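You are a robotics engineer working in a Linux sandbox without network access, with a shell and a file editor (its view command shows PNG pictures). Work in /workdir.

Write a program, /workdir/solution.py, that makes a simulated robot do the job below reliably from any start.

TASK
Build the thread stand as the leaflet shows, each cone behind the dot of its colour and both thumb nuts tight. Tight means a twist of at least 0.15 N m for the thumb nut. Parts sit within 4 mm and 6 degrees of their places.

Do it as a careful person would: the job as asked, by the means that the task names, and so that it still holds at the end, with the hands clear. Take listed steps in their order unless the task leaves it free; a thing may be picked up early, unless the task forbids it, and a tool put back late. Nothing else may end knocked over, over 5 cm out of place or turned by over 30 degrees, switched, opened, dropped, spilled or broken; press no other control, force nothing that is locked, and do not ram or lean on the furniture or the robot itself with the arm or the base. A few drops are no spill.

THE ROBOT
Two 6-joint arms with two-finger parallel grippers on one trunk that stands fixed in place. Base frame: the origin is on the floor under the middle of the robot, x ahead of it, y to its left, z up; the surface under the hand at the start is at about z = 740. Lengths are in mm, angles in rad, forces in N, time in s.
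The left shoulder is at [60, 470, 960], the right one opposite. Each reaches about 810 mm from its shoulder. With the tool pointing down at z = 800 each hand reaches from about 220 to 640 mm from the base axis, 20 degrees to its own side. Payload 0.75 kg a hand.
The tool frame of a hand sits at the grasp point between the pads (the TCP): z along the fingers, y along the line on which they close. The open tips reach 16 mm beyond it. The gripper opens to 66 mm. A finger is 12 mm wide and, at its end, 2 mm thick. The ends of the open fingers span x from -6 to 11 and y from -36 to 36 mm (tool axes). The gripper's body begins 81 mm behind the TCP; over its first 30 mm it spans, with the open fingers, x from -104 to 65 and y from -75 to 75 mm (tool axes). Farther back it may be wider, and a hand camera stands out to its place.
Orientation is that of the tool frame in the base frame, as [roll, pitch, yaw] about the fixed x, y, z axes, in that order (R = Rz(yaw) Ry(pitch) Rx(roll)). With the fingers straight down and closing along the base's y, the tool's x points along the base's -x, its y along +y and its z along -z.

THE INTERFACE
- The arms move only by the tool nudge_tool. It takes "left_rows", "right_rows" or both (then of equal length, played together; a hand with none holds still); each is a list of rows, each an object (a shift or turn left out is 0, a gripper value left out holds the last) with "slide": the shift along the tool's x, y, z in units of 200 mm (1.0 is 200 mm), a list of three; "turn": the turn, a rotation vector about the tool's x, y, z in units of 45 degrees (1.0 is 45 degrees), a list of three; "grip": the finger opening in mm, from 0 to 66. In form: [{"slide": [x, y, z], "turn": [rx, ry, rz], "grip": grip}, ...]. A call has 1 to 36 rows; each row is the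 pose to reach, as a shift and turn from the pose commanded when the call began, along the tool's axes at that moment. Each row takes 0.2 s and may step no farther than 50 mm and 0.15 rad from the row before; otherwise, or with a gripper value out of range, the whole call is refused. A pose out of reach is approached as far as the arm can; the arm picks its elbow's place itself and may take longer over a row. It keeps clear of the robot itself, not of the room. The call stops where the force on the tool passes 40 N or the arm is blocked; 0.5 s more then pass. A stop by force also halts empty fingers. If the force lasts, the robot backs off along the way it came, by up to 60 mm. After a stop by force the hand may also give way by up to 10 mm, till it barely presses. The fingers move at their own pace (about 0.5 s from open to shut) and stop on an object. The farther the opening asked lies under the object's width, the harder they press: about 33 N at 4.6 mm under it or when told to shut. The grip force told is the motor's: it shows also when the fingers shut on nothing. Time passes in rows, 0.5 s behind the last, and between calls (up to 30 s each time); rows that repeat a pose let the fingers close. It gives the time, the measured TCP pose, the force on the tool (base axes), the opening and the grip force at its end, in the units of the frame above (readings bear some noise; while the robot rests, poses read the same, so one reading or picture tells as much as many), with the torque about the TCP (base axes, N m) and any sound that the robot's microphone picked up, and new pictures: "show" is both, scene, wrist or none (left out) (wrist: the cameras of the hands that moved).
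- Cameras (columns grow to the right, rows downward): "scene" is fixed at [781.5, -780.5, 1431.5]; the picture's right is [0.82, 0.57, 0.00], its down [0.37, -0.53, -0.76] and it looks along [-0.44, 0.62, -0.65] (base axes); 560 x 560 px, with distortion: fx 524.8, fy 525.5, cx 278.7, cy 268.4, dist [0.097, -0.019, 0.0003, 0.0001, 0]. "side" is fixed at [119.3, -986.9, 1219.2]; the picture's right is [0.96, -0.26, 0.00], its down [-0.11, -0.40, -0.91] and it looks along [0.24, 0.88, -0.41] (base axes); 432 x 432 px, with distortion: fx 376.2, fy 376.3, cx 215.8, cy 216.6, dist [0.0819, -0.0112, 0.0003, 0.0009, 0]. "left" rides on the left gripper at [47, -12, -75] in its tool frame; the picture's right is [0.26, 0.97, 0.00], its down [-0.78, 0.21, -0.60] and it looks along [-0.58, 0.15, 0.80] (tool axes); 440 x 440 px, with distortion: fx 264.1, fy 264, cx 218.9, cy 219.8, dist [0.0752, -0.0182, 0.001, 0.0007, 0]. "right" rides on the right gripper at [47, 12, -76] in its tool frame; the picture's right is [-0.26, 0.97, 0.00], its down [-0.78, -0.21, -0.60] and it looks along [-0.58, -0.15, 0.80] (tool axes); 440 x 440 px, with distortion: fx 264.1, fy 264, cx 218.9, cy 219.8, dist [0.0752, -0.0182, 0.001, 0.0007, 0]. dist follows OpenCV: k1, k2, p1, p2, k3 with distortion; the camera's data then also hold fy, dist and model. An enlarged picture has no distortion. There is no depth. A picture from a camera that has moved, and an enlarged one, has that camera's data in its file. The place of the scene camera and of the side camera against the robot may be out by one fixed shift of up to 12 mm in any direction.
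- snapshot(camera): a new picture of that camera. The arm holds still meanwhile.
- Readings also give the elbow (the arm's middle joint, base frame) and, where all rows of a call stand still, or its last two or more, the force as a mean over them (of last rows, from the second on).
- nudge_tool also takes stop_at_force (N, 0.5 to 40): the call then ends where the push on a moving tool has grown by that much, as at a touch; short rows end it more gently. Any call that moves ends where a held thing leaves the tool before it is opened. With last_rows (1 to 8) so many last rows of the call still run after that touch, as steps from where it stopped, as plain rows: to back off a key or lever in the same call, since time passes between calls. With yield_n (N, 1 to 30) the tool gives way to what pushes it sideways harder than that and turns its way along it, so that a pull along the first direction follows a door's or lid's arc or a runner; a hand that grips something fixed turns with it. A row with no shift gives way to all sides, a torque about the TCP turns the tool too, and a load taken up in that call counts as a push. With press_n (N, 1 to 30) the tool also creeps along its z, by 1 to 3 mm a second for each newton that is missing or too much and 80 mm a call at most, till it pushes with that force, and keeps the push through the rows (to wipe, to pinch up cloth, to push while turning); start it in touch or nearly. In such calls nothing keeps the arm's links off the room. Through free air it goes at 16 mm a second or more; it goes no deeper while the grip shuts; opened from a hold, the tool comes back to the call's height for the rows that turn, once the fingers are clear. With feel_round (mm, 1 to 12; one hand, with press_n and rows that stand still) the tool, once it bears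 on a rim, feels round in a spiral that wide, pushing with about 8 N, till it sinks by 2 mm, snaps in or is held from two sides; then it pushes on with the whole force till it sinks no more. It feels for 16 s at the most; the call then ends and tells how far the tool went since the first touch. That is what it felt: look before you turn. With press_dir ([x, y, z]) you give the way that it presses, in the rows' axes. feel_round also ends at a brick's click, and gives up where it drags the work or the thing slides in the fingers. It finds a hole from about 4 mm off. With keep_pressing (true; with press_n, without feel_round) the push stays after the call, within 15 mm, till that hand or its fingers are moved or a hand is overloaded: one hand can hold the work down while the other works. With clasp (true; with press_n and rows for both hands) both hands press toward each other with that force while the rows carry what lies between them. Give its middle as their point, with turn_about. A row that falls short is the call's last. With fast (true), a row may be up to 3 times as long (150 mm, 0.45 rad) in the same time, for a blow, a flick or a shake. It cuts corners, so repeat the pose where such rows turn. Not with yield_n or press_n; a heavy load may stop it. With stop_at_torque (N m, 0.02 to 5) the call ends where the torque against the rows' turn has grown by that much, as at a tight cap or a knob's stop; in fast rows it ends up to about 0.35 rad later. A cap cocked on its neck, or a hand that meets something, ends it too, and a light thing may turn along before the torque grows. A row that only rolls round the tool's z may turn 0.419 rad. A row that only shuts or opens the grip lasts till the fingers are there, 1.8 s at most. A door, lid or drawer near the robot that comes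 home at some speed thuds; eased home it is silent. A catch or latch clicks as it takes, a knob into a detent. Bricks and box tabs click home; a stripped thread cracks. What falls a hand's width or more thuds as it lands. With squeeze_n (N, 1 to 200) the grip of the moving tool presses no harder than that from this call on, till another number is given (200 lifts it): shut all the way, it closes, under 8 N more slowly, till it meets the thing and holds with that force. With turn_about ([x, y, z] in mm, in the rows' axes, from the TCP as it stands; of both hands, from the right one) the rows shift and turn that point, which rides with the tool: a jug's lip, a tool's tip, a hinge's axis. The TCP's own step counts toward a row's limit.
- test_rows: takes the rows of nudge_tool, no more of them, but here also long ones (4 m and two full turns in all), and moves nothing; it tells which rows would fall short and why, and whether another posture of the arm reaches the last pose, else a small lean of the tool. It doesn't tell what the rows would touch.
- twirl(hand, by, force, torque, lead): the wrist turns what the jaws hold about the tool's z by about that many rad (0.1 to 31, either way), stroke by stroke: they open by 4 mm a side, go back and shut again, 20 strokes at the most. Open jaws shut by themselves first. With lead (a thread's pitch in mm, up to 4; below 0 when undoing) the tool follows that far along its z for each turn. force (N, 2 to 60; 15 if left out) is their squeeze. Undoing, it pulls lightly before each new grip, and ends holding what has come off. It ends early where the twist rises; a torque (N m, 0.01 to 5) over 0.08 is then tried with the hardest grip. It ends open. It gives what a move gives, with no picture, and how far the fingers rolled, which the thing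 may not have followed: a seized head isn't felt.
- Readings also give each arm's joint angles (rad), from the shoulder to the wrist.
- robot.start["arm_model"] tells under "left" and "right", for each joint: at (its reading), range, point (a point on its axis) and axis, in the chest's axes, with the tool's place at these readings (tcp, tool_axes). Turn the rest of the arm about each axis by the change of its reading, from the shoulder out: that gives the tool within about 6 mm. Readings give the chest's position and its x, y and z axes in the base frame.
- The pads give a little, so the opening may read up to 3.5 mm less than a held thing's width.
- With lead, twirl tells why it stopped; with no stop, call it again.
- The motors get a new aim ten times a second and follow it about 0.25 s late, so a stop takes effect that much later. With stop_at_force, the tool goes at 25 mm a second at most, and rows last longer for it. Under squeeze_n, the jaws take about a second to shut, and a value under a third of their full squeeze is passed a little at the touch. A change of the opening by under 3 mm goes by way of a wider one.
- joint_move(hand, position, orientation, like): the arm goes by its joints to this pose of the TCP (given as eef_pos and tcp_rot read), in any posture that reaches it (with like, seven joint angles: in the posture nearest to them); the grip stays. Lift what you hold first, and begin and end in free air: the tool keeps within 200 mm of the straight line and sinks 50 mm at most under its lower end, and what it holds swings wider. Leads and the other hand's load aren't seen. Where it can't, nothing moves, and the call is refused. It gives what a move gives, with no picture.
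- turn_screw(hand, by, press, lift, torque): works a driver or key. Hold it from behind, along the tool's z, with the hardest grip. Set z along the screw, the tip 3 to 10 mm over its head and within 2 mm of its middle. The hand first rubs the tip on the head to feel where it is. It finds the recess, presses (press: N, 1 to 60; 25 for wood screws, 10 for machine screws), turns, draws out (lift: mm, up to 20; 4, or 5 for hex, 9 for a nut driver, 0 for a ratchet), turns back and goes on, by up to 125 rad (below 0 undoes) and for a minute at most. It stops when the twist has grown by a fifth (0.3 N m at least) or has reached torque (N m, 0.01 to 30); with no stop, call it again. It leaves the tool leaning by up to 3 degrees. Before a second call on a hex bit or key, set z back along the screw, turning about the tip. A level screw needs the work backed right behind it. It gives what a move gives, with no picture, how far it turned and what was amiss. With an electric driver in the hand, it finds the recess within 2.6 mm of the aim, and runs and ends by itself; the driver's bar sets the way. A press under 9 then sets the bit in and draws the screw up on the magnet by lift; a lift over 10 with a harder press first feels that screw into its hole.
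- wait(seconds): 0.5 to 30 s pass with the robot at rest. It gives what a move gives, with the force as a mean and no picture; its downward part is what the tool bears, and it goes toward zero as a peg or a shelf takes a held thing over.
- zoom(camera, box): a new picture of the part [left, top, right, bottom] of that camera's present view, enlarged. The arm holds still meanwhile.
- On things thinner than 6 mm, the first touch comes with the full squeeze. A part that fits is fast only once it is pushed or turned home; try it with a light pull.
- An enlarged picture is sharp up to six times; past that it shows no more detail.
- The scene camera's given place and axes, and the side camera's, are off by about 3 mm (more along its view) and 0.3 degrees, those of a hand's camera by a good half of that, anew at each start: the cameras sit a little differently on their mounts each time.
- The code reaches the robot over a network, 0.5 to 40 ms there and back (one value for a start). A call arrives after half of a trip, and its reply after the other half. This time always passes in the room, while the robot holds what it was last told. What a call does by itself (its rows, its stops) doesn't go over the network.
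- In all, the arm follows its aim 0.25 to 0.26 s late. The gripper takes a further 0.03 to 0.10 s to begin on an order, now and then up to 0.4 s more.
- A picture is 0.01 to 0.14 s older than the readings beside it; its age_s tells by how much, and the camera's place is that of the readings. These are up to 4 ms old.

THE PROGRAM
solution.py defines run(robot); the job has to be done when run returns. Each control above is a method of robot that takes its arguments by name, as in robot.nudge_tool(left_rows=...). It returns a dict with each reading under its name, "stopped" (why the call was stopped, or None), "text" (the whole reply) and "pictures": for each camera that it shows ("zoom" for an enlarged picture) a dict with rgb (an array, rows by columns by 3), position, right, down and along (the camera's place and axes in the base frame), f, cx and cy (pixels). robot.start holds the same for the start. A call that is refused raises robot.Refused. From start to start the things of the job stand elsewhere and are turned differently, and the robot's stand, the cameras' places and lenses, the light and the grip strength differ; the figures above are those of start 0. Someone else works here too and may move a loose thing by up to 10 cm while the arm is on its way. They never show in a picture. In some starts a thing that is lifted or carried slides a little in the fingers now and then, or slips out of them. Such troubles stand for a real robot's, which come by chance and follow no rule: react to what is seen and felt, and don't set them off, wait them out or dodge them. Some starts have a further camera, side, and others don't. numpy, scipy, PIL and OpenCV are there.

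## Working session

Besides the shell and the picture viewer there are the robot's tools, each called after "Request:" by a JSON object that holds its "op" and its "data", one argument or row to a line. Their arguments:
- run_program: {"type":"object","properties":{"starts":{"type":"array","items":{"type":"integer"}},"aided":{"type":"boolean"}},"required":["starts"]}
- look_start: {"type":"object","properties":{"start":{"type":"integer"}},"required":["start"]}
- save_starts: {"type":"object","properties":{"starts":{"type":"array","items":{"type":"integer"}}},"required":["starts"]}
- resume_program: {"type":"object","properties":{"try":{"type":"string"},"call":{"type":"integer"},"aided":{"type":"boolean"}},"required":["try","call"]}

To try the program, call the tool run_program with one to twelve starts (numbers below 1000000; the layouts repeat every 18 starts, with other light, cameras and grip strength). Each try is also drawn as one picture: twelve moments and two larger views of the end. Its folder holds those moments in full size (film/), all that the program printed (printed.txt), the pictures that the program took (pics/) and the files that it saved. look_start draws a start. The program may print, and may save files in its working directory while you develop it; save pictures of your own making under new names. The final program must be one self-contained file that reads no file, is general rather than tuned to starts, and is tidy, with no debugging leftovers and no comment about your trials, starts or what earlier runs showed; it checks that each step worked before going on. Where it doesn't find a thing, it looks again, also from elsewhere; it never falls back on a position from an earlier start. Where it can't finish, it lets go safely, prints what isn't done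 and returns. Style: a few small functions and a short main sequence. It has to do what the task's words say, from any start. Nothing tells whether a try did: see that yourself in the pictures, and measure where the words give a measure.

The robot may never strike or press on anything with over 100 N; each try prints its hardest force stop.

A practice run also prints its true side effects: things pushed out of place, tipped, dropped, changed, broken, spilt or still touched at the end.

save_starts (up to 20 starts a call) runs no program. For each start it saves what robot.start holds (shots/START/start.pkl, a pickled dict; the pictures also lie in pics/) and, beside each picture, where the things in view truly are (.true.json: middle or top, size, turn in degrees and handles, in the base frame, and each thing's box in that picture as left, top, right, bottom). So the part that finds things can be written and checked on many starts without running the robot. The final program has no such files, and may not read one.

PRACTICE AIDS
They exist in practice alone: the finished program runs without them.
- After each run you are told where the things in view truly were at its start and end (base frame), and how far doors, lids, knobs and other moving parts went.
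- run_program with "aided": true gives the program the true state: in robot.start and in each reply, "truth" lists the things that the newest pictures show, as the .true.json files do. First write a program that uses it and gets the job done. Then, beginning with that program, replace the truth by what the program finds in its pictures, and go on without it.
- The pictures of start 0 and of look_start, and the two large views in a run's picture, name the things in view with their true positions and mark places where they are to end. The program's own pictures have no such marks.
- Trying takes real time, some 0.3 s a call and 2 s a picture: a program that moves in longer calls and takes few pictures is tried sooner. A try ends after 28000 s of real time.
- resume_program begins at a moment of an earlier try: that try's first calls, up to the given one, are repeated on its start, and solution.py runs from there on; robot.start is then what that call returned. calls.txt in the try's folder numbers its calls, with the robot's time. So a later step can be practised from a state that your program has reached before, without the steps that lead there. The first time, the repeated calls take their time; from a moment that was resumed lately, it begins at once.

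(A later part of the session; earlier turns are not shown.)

```bash
cd /workdir && cat dev/build.sh && wc -l src/*.py && cat src/10_geom.py src/20_vision.py
```

```text
#!/bin/bash
cd /workdir; cat src/*.py > solution.py; if [ -n "$1" ]; then cat dev/devhead.py dev/tail_$1.py >> solution.py; fi; python3 -c "import ast;ast.parse(open('solution.py').read())"
  132 src/10_geom.py
  237 src/20_vision.py
  399 src/30_models.py
  210 src/40_arm.py
  192 src/50_world.py
  199 src/60_plan.py
  518 src/70_skills.py
  126 src/80_main.py
 2013 total
"""Builds the thread stand in the leaflet's order.

Bobbin, dishes, holders, cones, posts, guide bar, thumb nuts. The hand cameras
find every part by fitting its outline, and the stand's base doubles as the
target on which both arms are calibrated. Lengths are in mm and angles in rad;
a pose is a 4 x 4 matrix, and a part's frame sits in the middle of its foot.
"""
import itertools
from dataclasses import dataclass
from functools import lru_cache, partial

import cv2
import numpy as np
from numpy import pi, radians
from numpy.linalg import inv, norm
from scipy.ndimage import gaussian_filter1d
from scipy.spatial.transform import Rotation


class Trouble(Exception):
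    """A step did not work."""


# ---------------------------------------------------------------- geometry

def shift(point):
    pose = np.tile(np.eye(4), np.shape(point)[:-1] + (1, 1))
    pose[..., :3, 3] = point
    return pose


def up(height):
    return shift(np.multiply.outer(height, [0, 0, 1]))


def spin(axis, angle):
    """Turn about the x, y or z axis (0, 1, 2)."""
    pose = np.tile(np.eye(4), np.shape(angle) + (1, 1))
    i, j = (axis + 1) % 3, (axis + 2) % 3
    pose[..., i, i] = pose[..., j, j] = np.cos(angle)
    pose[..., j, i] = np.sin(angle)
    pose[..., i, j] = -pose[..., j, i]
    return pose


def twist(step):
    """Pose from a shift and a rotation vector."""
    pose = shift(step[..., :3])
    pose[..., :3, :3] = Rotation.from_rotvec(step[..., 3:]).as_matrix()
    return pose


def untwist(pose):
    return np.concatenate([pose[..., :3, 3], Rotation.from_matrix(pose[..., :3, :3]).as_rotvec()], -1)


def put(pose, points):
    """Points of a frame in its parent's frame."""
    points = np.asarray(points, float)
    if points.ndim == 1:
        return pose[..., :3, :3] @ points + pose[..., :3, 3]
    return points @ np.swapaxes(pose[..., :3, :3], -1, -2) + pose[..., None, :3, 3]


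def between(start, end, spacing=15.0):
    """Poses on the straight way from one pose to another, without the first."""
    step = untwist(inv(start) @ end)
    count = int(max(norm(step[:3]), 150 * norm(step[3:])) / spacing) + 1
    return start @ twist(np.outer(np.arange(1, count + 1) / count, step))


def heading(pose):
    return np.arctan2(-pose[0, 1], pose[1, 1])


def slant(pose):
    return np.arccos(np.clip(pose[2, 2], -1, 1))


def apart(a, b):
    """Level distance between two poses."""
    return norm(a[..., :2, 3] - b[..., :2, 3], axis=-1)


def pointing(yaw, lean):
    """Fingers down; a negative lean swings the hand's camera over the fingertips."""
    return spin(2, yaw) @ spin(1, pi - np.asarray(lean))


# -------------------------------------------------------------- kinematics

SIDES = {'right': -1, 'left': 1}
UPPER_ARM, FOREARM, HAND, ELBOW_BEND = 305.87, 300.0, 199.72, 0.196
JOINT_LIMITS = np.array([[-2.0, -1.5, 0.5, -2.6, 0.1, -2.97], [2.0, 1.205, 2.75, 2.6, 2.14, 2.97]])


def shoulder(side):
    return np.array([60.0, 470.0 * SIDES[side], 960.0])


def links(side, q):
    """Poses of elbow, wrist and tool."""
    elbow = shift(shoulder(side)) @ spin(2, q[..., 0]) @ spin(1, q[..., 1] + ELBOW_BEND) @ up(UPPER_ARM)
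    wrist = elbow @ spin(1, q[..., 2] - ELBOW_BEND) @ up(FOREARM)
    return elbow, wrist, wrist @ spin(2, q[..., 3]) @ spin(1, q[..., 4]) @ spin(2, q[..., 5]) @ up(HAND)


def forward(side, q):
    return links(side, np.asarray(q))[2]


def inverse(side, tool, least_bend=0.265):
    """Joint angles for tool poses; for one that is too far away, the elbow is stretched past its planned limit."""
    wrist = put(tool, [0, 0, -HAND]) - shoulder(side)
    span = norm(wrist, axis=-1)
    cosine = (span ** 2 - UPPER_ARM ** 2 - FOREARM ** 2) / (2 * UPPER_ARM * FOREARM)
    bend = np.arccos(np.clip(cosine, -1, np.cos(least_bend)))
    waist = np.arctan2(wrist[..., 1], wrist[..., 0])
    lift = np.arccos(wrist[..., 2] / span) - np.arctan2(FOREARM * np.sin(bend), UPPER_ARM + FOREARM * np.cos(bend))
    rest = spin(1, -lift - bend) @ spin(2, -waist) @ tool
    return np.stack([waist, lift - ELBOW_BEND, bend + ELBOW_BEND, np.arctan2(rest[..., 1, 2], rest[..., 0, 2]),
                     np.arccos(np.clip(rest[..., 2, 2], -1, 1)), np.arctan2(rest[..., 2, 1], -rest[..., 2, 0])], -1)


def weight_torque(q):
    """Torque of the arm's own weight on each joint, in N m."""
    nudged = np.asarray(q)[..., None, :] + np.vstack([np.zeros(6), 1e-4 * np.eye(6)])
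    elbow, wrist, tool = links('right', nudged)
    energy = 9.81e-3 * (0.96 * elbow[..., 2, 3] + 0.43 * wrist[..., 2, 3] + 0.9 * put(tool, [-12, 0, -105])[..., 2])
    return (energy[..., :1] - energy[..., 1:]) / 1e-4


# ------------------------------------------------------------------ vision

class View:
    """An undistorted picture with the camera's place."""

    def __init__(self, picture):
        self.image = picture['rgb'].astype(np.float32)
        self.size = len(self.image)
        self.lens = np.array([[picture['f'], 0, picture['cx']], [0, picture['f'], picture['cy']], [0, 0, 1]])
        self.pose = shift(picture['position'])
        axes = np.array([picture['right'], picture['down'], picture['along']]).T
        self.pose[:3, :3] = Rotation.from_matrix(axes).as_matrix()
        self.covered = np.zeros(self.image.shape[:2], np.uint8)
        self.joints = None

    def project(self, points):
        rays = put(inv(self.pose), points) @ self.lens.T
        return rays[..., :2] / np.maximum(rays[..., 2:], 1.0)

    def scale(self, point):
        """Pixels per mm at a point."""
        return self.lens[0, 0] / max(put(inv(self.pose), point)[2], 20.0)

    def sample(self, pixels, image=None):
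        grid = np.clip(pixels, -9, 9999).astype(np.float32).reshape(len(pixels), -1, 2)
        image = self.image if image is None else image
        values = cv2.remap(image, grid, None, cv2.INTER_LINEAR, borderMode=cv2.BORDER_REPLICATE)
        return values.reshape(pixels.shape[:-1] + image.shape[2:])

    def shows(self, pixels):
        return (pixels.min(-1) > 3) & (pixels.max(-1) < self.size - 4) & (self.sample(pixels, self.covered) == 0)

    def without(self, bodies):
        """This view with convex bodies, given by their corners, masked out."""
        view = object.__new__(View)
        view.__dict__.update(self.__dict__, covered=self.covered.copy())
        for corners in bodies:
            ahead = corners[put(inv(self.pose), corners)[:, 2] > 8]
            if len(ahead) > 2:
                cv2.fillConvexPoly(view.covered, cv2.convexHull(self.project(ahead).astype(np.int32)), 255)
        return view

    def plan(self, corner, size, step):
        """The picture as it falls on a level rectangle, and where that is seen."""
        camera = self.lens @ inv(self.pose)[:3]
        warp = np.c_[camera[:, :2] * step, camera @ np.r_[corner, 1]]
        size = tuple(int(n / step) for n in size)
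        flags = cv2.WARP_INVERSE_MAP | cv2.INTER_LINEAR
        seen = cv2.warpPerspective(255 - self.covered, warp, size, flags=flags) == 255
        seen &= np.add.outer(warp[2, 1] * np.arange(size[1]), warp[2, 0] * np.arange(size[0])) + warp[2, 2] > 0
        return cv2.warpPerspective(self.image, warp, size, flags=flags), seen


# An outline is an array with one row for each edge point: place, direction and
# shade (1 if the picture is lighter to the left of the direction, -1 if darker).

def arc(centre, radius, shade, count=32, start=0.0, span=2 * pi):
    angle = start + (np.arange(count) + 0.5) / count * span
    cos, sin, zero = np.cos(angle), np.sin(angle), np.zeros(count)
    return np.c_[centre + radius * np.c_[cos, sin, zero], -sin, cos, zero, zero + shade]


def ribbed(radius, z, ribs, depth):
    angle = np.arange(96) * pi / 48
    rim = radius * (1 + depth * np.cos(ribs * angle)) * np.exp(1j * angle)
    way = np.exp(1j * np.angle(np.roll(rim, -1) - np.roll(rim, 1)))
    return np.c_[rim.real, rim.imag, np.full(96, z), way.real, way.imag, np.zeros((96, 2))]


def line(start, end, shade, count):
    way = np.subtract(end, start)
    return np.c_[start + np.outer((np.arange(count) + 0.5) / count, way), np.tile([*way / norm(way), shade], (count, 1))]


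def rectangle(centre, half_x, half_y, shade, spacing, corner=0.0):
    edges = []
    for k in range(4):
        a, b = (half_y, half_x) if k % 2 else (half_x, half_y)
        frame = shift(centre) @ spin(2, k * pi / 2)
        edges.append(line(*put(frame, [[a, corner - b, 0], [a, b - corner, 0]]), shade, int(2 * b / spacing)))
        if corner > 2:
            edges.append(arc(put(frame, [a - corner, b - corner, 0]), corner, shade, 5, k * pi / 2, pi / 2))
    return np.vstack(edges)


def flanks(solid, eye, shade, count):
    """The two silhouette lines of an upright frustum (x, y, r0, z0, r1, z1)."""
    x, y, r0, z0, r1, z1 = solid
    ratio = (r0 + (r1 - r0) * (eye[2] - z0) / (z1 - z0)) / max(np.hypot(eye[0] - x, eye[1] - y), 1e-6)
    if abs(ratio) >= 1:
        return np.zeros((0, 7))
    edges = []
    for side in (1, -1):
        frame = shift([x, y, 0]) @ spin(2, np.arctan2(eye[1] - y, eye[0] - x) + side * np.arccos(ratio))
        edges.append(line(*put(frame, [[r0, 0, z0], [r1, 0, z1]])[::side], shade, count))
    return np.vstack(edges)


def facing(edges, eye):
    """Which points of a level, anticlockwise outline have their wall towards the eye."""
    return (eye[0] - edges[:, 0]) * edges[:, 4] > (eye[1] - edges[:, 1]) * edges[:, 3]


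def unhidden(edges, eye, solids):
    """The edge points that no upright frustum hides from the eye."""
    x, y, r0, z0, r1, z1 = np.array(solids, float).T
    px, py, pz = edges[:, :3].T[..., None]
    dx, dy, dz = (eye - edges[:, :3]).T[..., None]
    enter, leave = np.sort([(z0 + 0.1 - pz) / dz, (z1 - 0.1 - pz) / dz], 0).clip(0, 1)
    slope = (r1 - r0) / (z1 - z0)
    radius, growth = r0 - 0.2 + slope * (pz - z0), slope * dz
    a = dx ** 2 + dy ** 2 - growth ** 2
    b = (px - x) * dx + (py - y) * dy - radius * growth
    c = (px - x) ** 2 + (py - y) ** 2 - radius ** 2
    t = np.array([enter, leave, np.clip(-b / np.maximum(a, 1e-9), enter, leave)])
    return edges[~((enter < leave) & (((a * t + 2 * b) * t + c).min(0) < 0)).any(1)]


def projected(view, shape, pose):
    """The points of a shape's outline that are in view, thinned out: rows, pixels and normals to their left."""
    edges = shape(put(inv(pose), view.pose[:3, 3]))
    pixels = view.project(put(pose, edges[:, :3]))
    along = view.project(put(pose, edges[:, :3] + 0.1 * edges[:, 3:6])) - pixels
    normals = along[:, ::-1] * [1, -1] / (norm(along, axis=1, keepdims=True) + 1e-9)
    keep = np.unique(pixels // 3 @ [1, 1e4], return_index=True)[1]
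    keep = keep[view.shows(pixels[keep])] if len(keep) else keep
    return edges[keep], pixels[keep], normals[keep]


def find_edges(view, pixels, normals, shades, reach):
    """The likeliest edge along each normal, and whether there is one."""
    across = np.arange(-reach - 3, reach + 3.1, 0.5)
    grid = (pixels[:, None, None] + across[:, None, None] * normals[:, None, None]
            + np.linspace(-2, 2, 4)[:, None] * (normals[:, ::-1] * [1, -1])[:, None, None])
    profile = 20 * np.sqrt(view.sample(grid).mean(2) + 4)
    slope = 2 * gaussian_filter1d(profile, 1.6, axis=1, order=1)
    strength = norm(slope, axis=2) * (slope.sum(2) * shades[:, None] >= 0)
    before, peak, after = strength[:, 5:-7], strength[:, 6:-6], strength[:, 7:-5]
    merit = peak * (peak >= before) * (peak >= after) * np.exp(-(across[6:-6] / reach) ** 2)
    best = np.arange(len(pixels)), merit.argmax(1)
    fine = 0.25 * (before - after)[best] / np.minimum((before - 2 * peak + after)[best], -1e-6)
    found = pixels + (across[6:-6][best[1]] + fine.clip(-0.5, 0.5))[:, None] * normals
    return found, (merit[best] > 0) & (peak[best] > 4) & view.shows(found)


@dataclass
class Match:
    pose: np.ndarray
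    share: float = 0.0      # of the outline in view, how much lies on an edge
    count: int = 0
    information: np.ndarray = None

    def strength(self):
        return self.share ** 3 * self.count


def varied(pose, steps, frame):
    """A pose after small shifts and turns along a frame that rides with it."""
    return pose @ frame @ twist(steps) @ inv(frame)


def fit(views, shape, start, slack, reaches, frame=np.eye(4)):
    """Moves a shape onto the pictures' edges; slack is the start's spread in mm and degrees."""
    prior = np.diag(np.r_[slack[:3], radians(slack[3:])] ** -2.0)
    probes = np.vstack([np.zeros(6), np.diag([1e-2] * 3 + [1e-4] * 3)])
    step = np.zeros(6)
    for reach in reaches:
        outlines = [(view, *projected(view, shape, varied(start, step, frame))) for view in views]
        sightings = [(view, edges[:, :3], normals, *find_edges(view, pixels, normals, edges[:, 6], reach))
                     for view, edges, pixels, normals in outlines if len(edges) >= 8]
        if not sightings:
            return Match(start)
        good = np.hstack([sighting[-1] for sighting in sightings])
        for _ in range(5):
            poses = varied(start, step + probes, frame)
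            misses = np.hstack([((view.project(put(poses, points)) - found) * normals).sum(-1)
                                for view, points, normals, found, _ in sightings])
            slopes = (misses[1:] - misses[0]) / probes.sum(0)[:, None]
            weights = good / (1 + (5 * misses[0] / reach) ** 2) / (reach / 4) ** 2
            information = (slopes * weights) @ slopes.T
            step -= np.linalg.solve(information + prior, (slopes * weights) @ misses[0] + prior @ step)
    close = good & (abs(misses[0]) < 0.4 * reaches[-1])
    return Match(varied(start, step, frame), close.mean(), int(close.sum()), information)


@lru_cache(maxsize=8)
def softened(view, blur):
    return cv2.GaussianBlur(20 * np.sqrt(view.image + 4), (0, 0), blur)


def merits(view, shape, poses, blur):
    """How well a shape's outline follows the picture's edges, for poses that lie close to the first."""
    edges, _, normals = projected(view, shape, poses[0])
    if len(edges) < 8:
        return np.zeros(len(poses))
    pixels, image = view.project(put(poses, edges[:, :3])), softened(view, blur)
    across, along = (view.sample(pixels + blur * way, image) - view.sample(pixels - blur * way, image)
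                     for way in (normals, normals[:, ::-1] * [1, -1]))
    power, stray = (across ** 2).sum(-1), (along ** 2).sum(-1)
    merit = (power * (across.sum(-1) * edges[:, 6] >= 0) - stray) / (power + stray + 150)
    return (merit * view.shows(pixels)).sum(1)


def ring_response(image, seen, rings):
    """How well concentric circles (radius in pixels, shade) match around each pixel of a plan."""
    image = cv2.GaussianBlur(20 * np.sqrt(image + 4), (0, 0), 0.8)
    dx, dy = (cv2.Sobel(image, -1, *order, scale=1 / 4) for order in ((1, 0), (0, 1)))
    xx, xy, yy = (dx * dx).sum(2), (dx * dy).sum(2), (dy * dy).sum(2)
    gain = cv2.erode(seen.astype(np.float32), np.ones((5, 5))) / (xx + yy + 100)
    total = 0
    for radius, shade in rings:
        y, x = np.mgrid[-int(radius) - 2:int(radius) + 3, -int(radius) - 2:int(radius) + 3]
        band, angle = np.exp(-(np.hypot(x, y) - radius) ** 2), np.arctan2(y, x) * (1 if shade else 2)
        if shade:
            cos, sin = (-shade * d.sum(2) * np.sqrt(gain / 3) for d in (dx, dy))
        else:
            cos, sin = (xx - yy) * gain, 2 * xy * gain
        total += (cv2.filter2D(cos, -1, band * np.cos(angle)) + cv2.filter2D(sin, -1, band * np.sin(angle))) / band.sum()
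    return total / len(rings)


def best_rectangle(feature, corner, step, patches, spread):
    """Best level pose for patches (x, y, half x, half y, weight) on a plan, within so many degrees of crosswise."""
    half = int(max(np.hypot(abs(x) + a, abs(y) + b) for x, y, a, b, _ in patches) / step) + 2
    rows, columns = np.mgrid[-half:half + 1, -half:half + 1] * step
    results = []
    for yaw in radians(np.arange(-spread, spread + 1, 2) - 90):
        u, v = columns * np.cos(yaw) + rows * np.sin(yaw), rows * np.cos(yaw) - columns * np.sin(yaw)
        kernel = sum(weight * np.clip(np.minimum(a - abs(u - x), b - abs(v - y)) / step + 0.5, 0, 1)
                     for x, y, a, b, weight in patches)
        response = cv2.filter2D(feature.astype(np.float32), -1, kernel / kernel.clip(0).sum(),
                                borderType=cv2.BORDER_CONSTANT)
        _, merit, _, (column, row) = cv2.minMaxLoc(response)
        results.append((merit, shift(corner + step * np.array([column, row, 0])) @ spin(2, yaw)))
    return max(results, key=lambda result: result[0])[1]
```

```bash
cd /workdir && cat src/30_models.py
```

```text
# ------------------------------------------------------------------- parts

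TABLE, PLATE, SPINDLE_TOP, PIN_TOP, SOCKET_TOP, POST_FOOT = 740.0, 16.0, 101.0, 36.0, 45.6, 16.0
TRAY_FLOOR, TRAY_RIM, LEAFLET_SLOPE = 6.0, 12.0, radians(55)
SPINDLES = [(x, 11.0) for x in (109.5, 36.5, -36.5, -109.5)]
SOCKETS = [(160.0, 11.0), (-160.0, 11.0)]
PIN, DOT_ROW, PITCH = (0.0, -37.0), -40.0, 1.0
BASE_SOLIDS = ([(*at, 4, PLATE, 4, SPINDLE_TOP) for at in SPINDLES] + [(*PIN, 2.6, PLATE, 2.6, PIN_TOP)]
               + [(*at, 15, PLATE, 15, SOCKET_TOP) for at in SOCKETS])
HUES = {'red': 357, 'yellow': 44, 'green': 132, 'blue': 228}


def box(pose, half_x, half_y, low, high, corner=0.0):
    """A body with rounded upright edges: its middle's pose, its half sizes and the rounding."""
    return pose @ up((low + high) / 2), np.array([half_x, half_y, (high - low) / 2]), corner


def corners(body, margin=0.0):
    pose, half, corner = body
    ring = arc((0, 0, 0), 1.03, 0, 12)[:, :2]
    ring = np.sign(ring) * (half[:2] - corner) + ring * (corner + margin)
    return put(pose, [(*xy, side * (half[2] + margin)) for xy in ring for side in (1, -1)])


def block_outline(eye, half_x, half_y, low, high, spacing):
    top, foot = (rectangle((0, 0, z), half_x, half_y, 0, spacing, 1.0) for z in (high, low))
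    edges = [top[facing(top, eye) | (eye[2] > high)], foot[facing(foot, eye)]]
    for i, j in itertools.product((1, -1), repeat=2):
        if i * eye[0] > half_x or j * eye[1] > half_y:
            edges.append(line((i * half_x, j * half_y, low), (i * half_x, j * half_y, high), 0, int(high - low) // 6))
    return np.vstack(edges)


def grips(height, leans, depth=10.0):
    """Tool poses that take a part at a height on its axis, so far beyond the TCP."""
    return up(height) @ pointing(0, radians(leans)) @ up(-depth)


class Round:
    """A kind of turned part. It is made of frustums (r0, z0, r1, z1) and shows circles (radius, z, shade),
    the top face's two first; all but the first may have ribs (number, share of the radius). Tone is the
    range of the top face's brightness against the ground, width what the fingers span at the grip's height."""
    turns = spin(2, radians(np.arange(0, 360, 15)))

    def __init__(self, name, solids, rings, tone, width, grip, ribs=(0, 0)):
        self.name, self.rings, self.tone, self.width, self.ribs = name, rings, tone, width, ribs
        self.grips = grips(grip, [0, -10, 10, -20, 20, -30, 30, -40, 40, -50, 50, -60, 60, -70, 72, 84])
        self.height, self.radius = solids[-1][3], max(solid[0] for solid in solids)
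        self.solids = np.array([(0, 0, *solid) for solid in solids], float)
        self.cores = self.solids * (1 - 2 * ribs[1] * np.array([0, 0, 1, 0, 1, 0]))
        self.spheres, self.bodies = [], []
        for r0, z0, r1, z1 in solids:
            cuts = np.linspace((r0, z0), (r1, z1), 2 + int(r0 - r1) // 2)
            for (radius, low), (_, high) in zip(cuts, cuts[1:]):
                self.bodies.append(box(np.eye(4), radius, radius, low, high, radius))
                self.spheres.append((0, 0, high, radius))

    def outline(self, eye, relief=1):
        edges = [arc((0, 0, z), radius, shade * np.sign(eye[2] - z)) for radius, z, shade in self.rings]
        from_aside = eye[2] < 0.6 * norm(eye[:2])
        if self.ribs[0]:
            edges[1:] = [ribbed(radius, z, self.ribs[0], relief * self.ribs[1]) for radius, z, _ in self.rings[1:]]
        if from_aside or not self.ribs[0]:
            spacing = 1 + self.height / 40 if from_aside else 4
            edges += [flanks(solid, eye, 0, int((solid[5] - solid[3]) / spacing)) for solid in self.solids]
        if from_aside and self.rings[-1][1] > 2:
            edges.append(arc((0, 0, 0), self.solids[0, 2], 0))
        return unhidden(np.vstack(edges), eye, self.cores)


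class Post:
    name, height, radius, width, ribs = 'post', 220.0, 8.5, 12.0, (0, 0)
    solids = np.array([(0, 0, 6, 0, 6, 200)])
    bodies = [box(np.eye(4), 6, 6, 0, 200), box(np.eye(4), 3, 3, 200, 220, 3)]
    spheres = [(0, 0, z, 10) for z in range(5, 200, 15)]
    turns = spin(2, radians([0, 90, 180, 270]))
    grips = np.vstack([grips(180, [0, -7, 7, 14, -14]), grips(102, [-75, -90, 75, -60, 60]), grips(102, [-80, 80], 13)])

    @staticmethod
    def outline(eye):
        stud = (0, 0, 2.95, 200, 2.95, 218.8)
        edges = [block_outline(eye, 5.9, 5.9, 0.2, 199.75, 1.0), flanks(stud, eye, 0, 10),
                 arc((0, 0, 200), 2.95, 0, 16), arc((0, 0, 220), 1.8, 0, 16)]
        return unhidden(np.vstack(edges), eye, [stud])


class PostFoot:
    name, height, radius, ribs = 'post foot', 25.0, 8.5, (0, 0)

    @staticmethod
    def outline(eye):
        edges = block_outline(eye, 5.9, 5.9, 0.2, 26, 0.7)
        return edges[edges[:, 2] < 25]


class Rack:
    """The wooden block, in the frame of a post that stands in it."""
    name, height, radius, ribs = 'rack', 27.0, 18.0, (0, 0)

    def outline(self, eye):
        block = block_outline(eye + [50, 0, 0], 75, 18, 0, self.height, 1.5)
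        block[:, 0] -= 50
        return unhidden(np.vstack([block, arc((0, 0, self.height), 8.9, -1)]), eye, [(0, 0, 7.5, 25, 7.5, 200)])


class Bar:
    name, height, radius, width, ribs = 'guide bar', 8.0, 172.0, 22.0, (0, 0)
    bodies = [box(np.eye(4), 172, 11, 0, 8)]
    spheres = [(x, 0, 4, 13) for x in range(-165, 166, 15)]
    turns = spin(2, radians([0, 180]))
    styles = np.array([*itertools.product((0, 6, -6, 12, -12, 16, -16, 20, -20), (25, 35, 15, 45, 5), (7, 10, 13, 15))])
    grips = np.array([shift([-140, 0, 4]) @ spin(0, radians(roll)) @ grips(0, lean, depth) for roll, lean, depth in styles])
    demerits = (styles - styles[0]) ** 2 @ [0.15, 0.02, 0.8]

    @staticmethod
    def outline(eye):
        edges = [block_outline(eye, 172, 11, 0, 8, 4)] + [arc((x, 0, 8), 4, 0, 24) for x, _ in SOCKETS]
        return np.vstack(edges + [arc((x, 0, 8), 7.25, 0, 20) for x, _ in SPINDLES])


class Socket:
    name, height, radius, width, ribs = 'socket', SOCKET_TOP, 15.0, 22.0, (0, 0)
    turns, grips = Post.turns, grips(34, [0, -15, 15, -30, 30, -45, 45])

    @staticmethod
    def outline(eye):
        mouth = rectangle((0, 0, SOCKET_TOP - 0.5), 6.6, 6.6, -1, 1, 1.5)
        return np.vstack([block_outline(eye, 10.9, 10.9, PLATE, SOCKET_TOP - 0.3, 1.5), mouth])


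BOBBIN = Round('bobbin', [(10.5, 0, 10.5, 1), (9.5, 1, 9.5, 10.2), (10.5, 10.2, 10.5, 11)],
               [(3.1, 11, -1), (10.5, 11, 0), (10.5, 10.2, 0), (10.5, 1, 0)], (0.85, 9), 21, 9)
NUT = Round('thumb nut', [(8, 0, 8, 5), (12, 5, 12, 15)], [(3.3, 15, -1), (11.85, 15.2, 0), (12.1, 5.2, -1)],
            (0, 0.85), 24.5, 10.5, (24, 0.022))
DISH = Round('dish', [(34.5, 0, 34.5, 6), (9, 6, 9, 18)], [(4.5, 18, -1), (9, 18, 0), (34.6, 6, 0), (32, 6, -1)],
             (0, 1.25), 18, 11.5)
HOLDER = Round('holder', [(23, 0, 17.5, 40)], [(5.1, 40, -1), (17.1, 37.8, 1), (22.2, 0.2, 0)],
               (1.25, 9), 39, 24, (8, 0.042))
CONE = Round('cone', [(29.5, 0, 29.5, 7), (29.6, 7, 22.1, 97), (14.6, 97, 13.7, 112)],
             [(11, 112, -1), (13.65, 112, 1), (14.95, 103, 1), (22.15, 97, 0), (29.8, 7, 0)], (1.1, 9), 47, 80)
STUD = Round('stud', [(2.95, 0, 2.95, 12)], [(2.05, 12, 0)], None, 6, 6)
POST, FOOT, RACK, BAR, SOCKET = Post(), PostFoot(), Rack(), Bar(), Socket()


@dataclass(eq=False)
class Part:
    kind: object
    pose: np.ndarray
    colour: str = None
    seated: bool = False

    def __post_init__(self):
        self.home = self.pose       # where it last rested

    @property
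    def bodies(self):
        return [(self.pose @ pose, half, corner) for pose, half, corner in self.kind.bodies]

    @property
    def top(self):
        return put(self.pose, [0, 0, self.kind.height])


def base_outline(eye):
    rim = rectangle((0, 0, 0), 177, 55, 1, 7, 14.4)
    rim[:, 2] = np.where(facing(rim, eye), PLATE - 11.8, PLATE - 1.1)
    edges = [rim] + [arc((x, DOT_ROW, PLATE + 0.2), 7.25, -1, 20) for x, _ in SPINDLES]
    edges += [flanks((x, y, 3.95, PLATE + 4, 3.95, SPINDLE_TOP - 5), eye, 0, 10) for x, y in SPINDLES]
    edges += [rectangle((x, y, SOCKET_TOP), 6.4, 6.4, -1, 3, 1.5) for x, y in SOCKETS]
    return unhidden(np.vstack(edges), eye, BASE_SOLIDS)


def colour_at(view, points):
    """Median colour of those points that are in view, or None."""
    pixels = view.project(points)
    shown = view.shows(pixels)
    return np.median(view.sample(pixels)[shown], 0) if shown.mean() > 0.3 else None


def colour_name(rgb):
    if rgb is None or np.ptp(rgb) < 0.25 * rgb.max():
        return None
    hue = cv2.cvtColor(np.float32([[rgb]]), cv2.COLOR_RGB2HSV)[0, 0, 0]
    return min(HUES, key=lambda name: abs((hue - HUES[name] + 180) % 360 - 180))


def dot_colours(view, base):
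    white = colour_at(view, put(base, line((-150, -20, PLATE), (150, -20, PLATE), 0, 30)[:, :3]))
    dots = [colour_at(view, put(base, arc((x, DOT_ROW, PLATE), 3, 0, 8)[:, :3])) for x, _ in SPINDLES]
    return [None if dot is None or white is None else colour_name(dot / white) for dot in dots]


def greenness(image):
    return (2 * image[..., 1] - image[..., 0] - image[..., 2]) / (image.sum(-1) + 10)


def find_base(view, cargo, last):
    """The base in a wide view: a pale plate on the green mat, which may bear bodies given by their corners."""
    corner = np.array([200, -350, TABLE + PLATE])
    image, seen = view.plan(corner, (450, 800), 4)
    pose = best_rectangle((2 * pale(image) - 1) * seen, corner, 4, [(0, 0, 177, 55, 3), (0, 0, 197, 75, -2)], 44)
    matches = []
    for start in (pose, pose @ spin(2, pi), last):
        for slack, reaches in (([20, 20, 20, 4, 4, 4], [20, 14, 9]), ([8, 8, 8, 2, 2, 2], [9, 5, 3, 2])):
            match = fit([view.without([put(start, body) for body in cargo])], base_outline, start, slack, reaches)
            start = match.pose
        matches.append(match)
    return max(matches, key=lambda match: match.count)


def wooden(image):
    red, green, blue = image.transpose(2, 0, 1)
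    return (red > 1.15 * green) & (green > 1.22 * blue) & (green < 2.2 * blue)


def pale(image):
    return (greenness(image) < 0.07) & (image.mean(2) > 0.5 * np.percentile(image, 97))


def pink(image):
    red, green, blue = image.transpose(2, 0, 1)
    return (red > 1.3 * green) & (blue > 0.97 * green) & (red < 2.2 * green)


def find_pattern(views, test, corner, size, step, patches, spread=36):
    """The pose at which weighted patches best cover what passes a colour test."""
    plans = [view.plan(corner, size, step) for view in views]
    feature = sum(test(image) * seen for image, seen in plans) / np.maximum(sum(seen for _, seen in plans), 1)
    return best_rectangle(feature, corner, step, patches, spread)


def best_fit(views, shape, pose, slack, reaches):
    return max((fit([view], shape, pose, slack, reaches) for view in views), key=lambda match: match.count)


def find_tray(views, side):
    corner = (170, 340 * SIDES[side] - 300, TABLE + TRAY_RIM)
    patches = [(0, 0, 123, 165, -0.3), (0, 0, 118, 160, 1.3), (0, 0, 112, 154, -1.3), (0, 0, 107, 149, 0.3)]
    pose = find_pattern(views, wooden, corner, (560, 600), 2, patches, 90) @ up(-TRAY_RIM)
    rims = np.vstack([rectangle((0, 0, TRAY_RIM), 118, 160, 1, 8), rectangle((0, 0, TRAY_RIM), 113, 155, -1, 8)])
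    return best_fit(views, lambda eye: rims, pose, [3, 3, 0.01, 0.01, 0.01, 1], [3, 2, 2]).pose


def find_wall(views):
    """The frame of the mat's left edge, with x towards the mat."""
    return find_pattern(views, lambda image: greenness(image) > 0.1, (300, 450, TABLE), (450, 500), 5,
                        [(20, 0, 20, 150, 1), (-40, 0, 40, 150, -1)])


def find_leaflet(views):
    """The frame of the leaning sheet's middle."""
    patches = [(0, 0, 210, 40, 2), (0, -12, 235, 52, -1)]
    pose = find_pattern(views, pale, (500, -400, TABLE + 10), (350, 900), 5, patches)
    pose = pose @ shift([0, -40, 0]) @ spin(0, LEAFLET_SLOPE) @ shift([0, 148.5, 0])
    sheet = rectangle((0, 0, 0), 210, 148.5, 1, 10)
    return best_fit(views, lambda eye: sheet, pose, [10, 10, 10, 0.3, 2, 2], [14, 9, 5, 3]).pose


def clearest(views, kind, pose, count):
    """The views that show most of a part, each from another place."""
    ranked = sorted(views, key=lambda view: len(projected(view, kind.outline, pose)[0]))
    places = {view.pose.tobytes(): view for view in ranked}
    return [view for view in ranked if view in places.values()][-count:]


def cross_check(views, kind, pose, slack, reaches):
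    """Fits a part in five views by turns; the share is their median."""
    shares = []
    for view in clearest(views, kind, pose, 5) * 2:
        match = fit([view], kind.outline, pose, slack, reaches, up(kind.height / 2))
        shares.append(match.share * (match.count > 40))
        pose = match.pose if shares[-1] > 0.45 else pose
    log('cross', kind.name, shares[-5:], pose[:3, 3], np.degrees(slant(pose)), view=view, shape=kind.outline, pose=pose) if max(shares) else None
    return Match(pose, np.median(shares[-5:]))


def find_rack(views, trays):
    """The frame of the posts' rack, which is fixed at one end of a tray."""
    def share(rack):
        return cross_check(views, RACK, rack @ shift([50, 0, TRAY_FLOOR]), [2, 2, 0.1, 0.1, 0.1, 1], [5, 3, 2]).share

    return max((tray @ spin(2, yaw) @ shift([0, 118, 0]) for tray in trays for yaw in (0, pi)), key=share)


def find_bar(views):
    """The guide bar by its eyelets: level on its blocks, or else lying lower."""
    patches = [(x, 0, size, size, weight) for x, _ in SPINDLES for size, weight in ((7, 1.3), (14, -0.3))]
    best = Match(None, -1)
    for height, play in ((28, 0.01), (22, 2), (10, 2)):
        pose = find_pattern(views, pink, (170, -350, TABLE + height), (450, 800), 2.5, patches) @ up(-BAR.height)
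        match = cross_check(views, BAR, pose, [4, 4, play, play / 2, play, 2], [7, 5, 3])
        best = match if match.share > best.share + 0.1 and match.pose[2, 3] < pose[2, 3] + 5 else best
        if best.share > 0.7:
            break
    return best


def fit_part(view, kind, pose, slack, reaches, frame=np.eye(4)):
    """Fits a part; one with ribs first without them, and then from several turns."""
    starts = [pose]
    if kind.ribs[0]:
        smooth = fit([view], lambda eye: kind.outline(eye, 0), pose, [*slack[:5], 0.01], reaches[:1] * 3, frame).pose
        starts, reaches = [pose, *(smooth @ spin(2, np.arange(3) * 2 * pi / 3 / kind.ribs[0]))], reaches[-3:]
    return max((fit([view], kind.outline, start, slack, reaches, frame) for start in starts), key=lambda match: match.count)


def seek_part(view, kind, pose, slack, yaw):
    """Fits a part from where it should be and from the likeliest poses ever farther off; slack is turned by yaw."""
    edges = projected(view, kind.outline, pose)[0]
    if len(edges) < 8:
        return Match(pose)
    middle = edges[:, :3].mean(0) * [kind is BAR, 0, 1]
    frame, blur = shift(middle) @ spin(2, yaw), max(1.5, slack[0] * view.scale(put(pose, middle)) / 9)
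    best, random = fit_part(view, kind, pose, slack, [4, 3, 3], frame), np.random.default_rng(0)
    for size, reaches in zip((1, 0.6, 1, 2, 2, 3, 3, 3), itertools.cycle(([14, 10, 6, 4, 3], [6, 4, 3, 3]))):
        start = pose
        for span in (size, size / 3):
            steps = random.uniform(-span, span, (600, 6)) * np.r_[slack[:3], radians(slack[3:])] * [1, 1, 2, 1, 2, 0]
            poses = varied(start, np.vstack([np.zeros(6), steps]), frame)
            start = poses[merits(view, kind.outline, poses, max(1.2, blur * span ** 0.7)).argmax()]
        match = fit_part(view, kind, start, slack, reaches, frame)
        best = match if match.count > (1 + 0.08 * size) * best.count else best
        if best.share > 0.9 - 0.15 * min(size, 2):
            break
    return best


def looks_right(view, kind, pose):
    """Whether the top face has this kind's brightness and no colour."""
    face = colour_at(view, put(pose, arc((0, 0, kind.height), (kind.rings[0][0] + kind.rings[1][0]) / 2, 0)[:, :3]))
    ground = colour_at(view, put(pose, arc((0, 0, 0), kind.radius + 14, 0)[:, :3]))
    if face is None or ground is None:
        return False
    return kind.tone[0] < face.sum() / (ground.sum() + 1) < kind.tone[1] and np.ptp(face) < 0.33 * face.max()


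def find_round(view, kind, corner, size):
    """Upright parts of a kind in a level rectangle of the table."""
    step = min(kind.rings[1][0] / 8, (kind.rings[1][0] - kind.rings[0][0]) / 2.6)
    corner = np.array([*corner, TABLE + 3 + kind.height])
    image, seen = view.plan(corner, size, step)
    if not seen.any():
        return []
    left, top, width, height = cv2.boundingRect(seen.astype(np.uint8))
    window = np.s_[top:top + height, left:left + width]
    response = ring_response(image[window], seen[window], [(radius / step, shade) for radius, _, shade in kind.rings[:2]])
    peaks = np.argwhere((response > 0.42) & (response == cv2.dilate(response, np.ones((15, 15)))))
    matches = []
    for row, column in sorted(peaks, key=lambda peak: -response[tuple(peak)])[:10]:
        pose = shift(corner + [step * (left + column), step * (top + row), -kind.height])
        match = fit_part(view, kind, pose, [3, 3, 3, 0.01, 0.01, 5], [4, 3, 2])
        if match.share > 0.55 and match.count > 28 and looks_right(view, kind, match.pose):
            matches.append(match)
    return matches


def likeliest(views, kind, poses, blur):
    """The best (merit, pose) of poses that lie close to the first, in pictures blurred by so many mm."""
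    def outline(eye):
        return kind.outline(eye)[::1 + int(kind.height / 100) ** 2]

    total = sum(merits(view, outline, poses, max(1, round(blur * view.scale(poses[0, :3, 3])))) for view in views)
    return total.max(), poses[total.argmax()]


def resting_poses(kind):
    """Poses of a part that stands, leans or lies over a point of the floor."""
    radius, half = kind.solids[:, 2].max(), kind.height / 2
    for tilt in radians([90] if kind is POST else [0, 12, 30, 60, 80, 95]):
        for yaw in np.linspace(0, 2 * pi, 1 + int(np.sin(tilt) * (72 if kind is POST else 24)), endpoint=False):
            yield up(radius * np.sin(tilt) + half * np.cos(tilt)) @ spin(2, yaw) @ spin(1, tilt) @ up(-half)


def fit_jointly(views, kind, pose):
    return fit(clearest(views, kind, pose, 5), kind.outline, pose, [5] * 6, [12, 12, 8, 8, 5, 5], up(kind.height / 2))


def find_fallen(views, kind, spot):
    """Matches for a part that rests in any way close to a spot of the floor."""
    step, rests = np.clip(kind.radius / 4, 3.5, 7), list(resting_poses(kind))
    ticks, near = np.arange(step / 2 - 25, 25, step), clearest(views, kind, spot @ rests[-1], 3)
    around = shift([(0, 0, 0), *itertools.product(ticks, ticks, [0])]) @ spot
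    guesses = sorted((likeliest(near, kind, around @ rest, step / 2) for rest in rests), key=lambda pair: -pair[0])
    random, swing = np.random.default_rng(0), 3 / (kind.height / 2 + kind.radius)
    for _, pose in guesses[:3]:
        near = clearest(views, kind, pose, 5)
        for span in step * np.array([2, 1, 1, 0.5]):
            steps = np.vstack([np.zeros(6), random.uniform(-span, span, (300, 6))]) * [1, 1, 2, swing, swing, 0]
            poses = shift(steps[:, :3]) @ varied(pose, steps * [0, 0, 0, 1, 1, 1], up(kind.height / 2))
            pose = likeliest(near, kind, poses, min(span, step) / 2)[1]
        yield fit_jointly(near, kind, pose)


def find_ends(views, pose):
    """Matches for a lying post all along its own axis, either way round."""
    poses = pose @ up(110) @ spin(1, [0, pi])[:, None] @ up(np.arange(-222, 3, 8))
    return [fit_jointly(views, POST, start) for start in poses.reshape(-1, 4, 4)]
```

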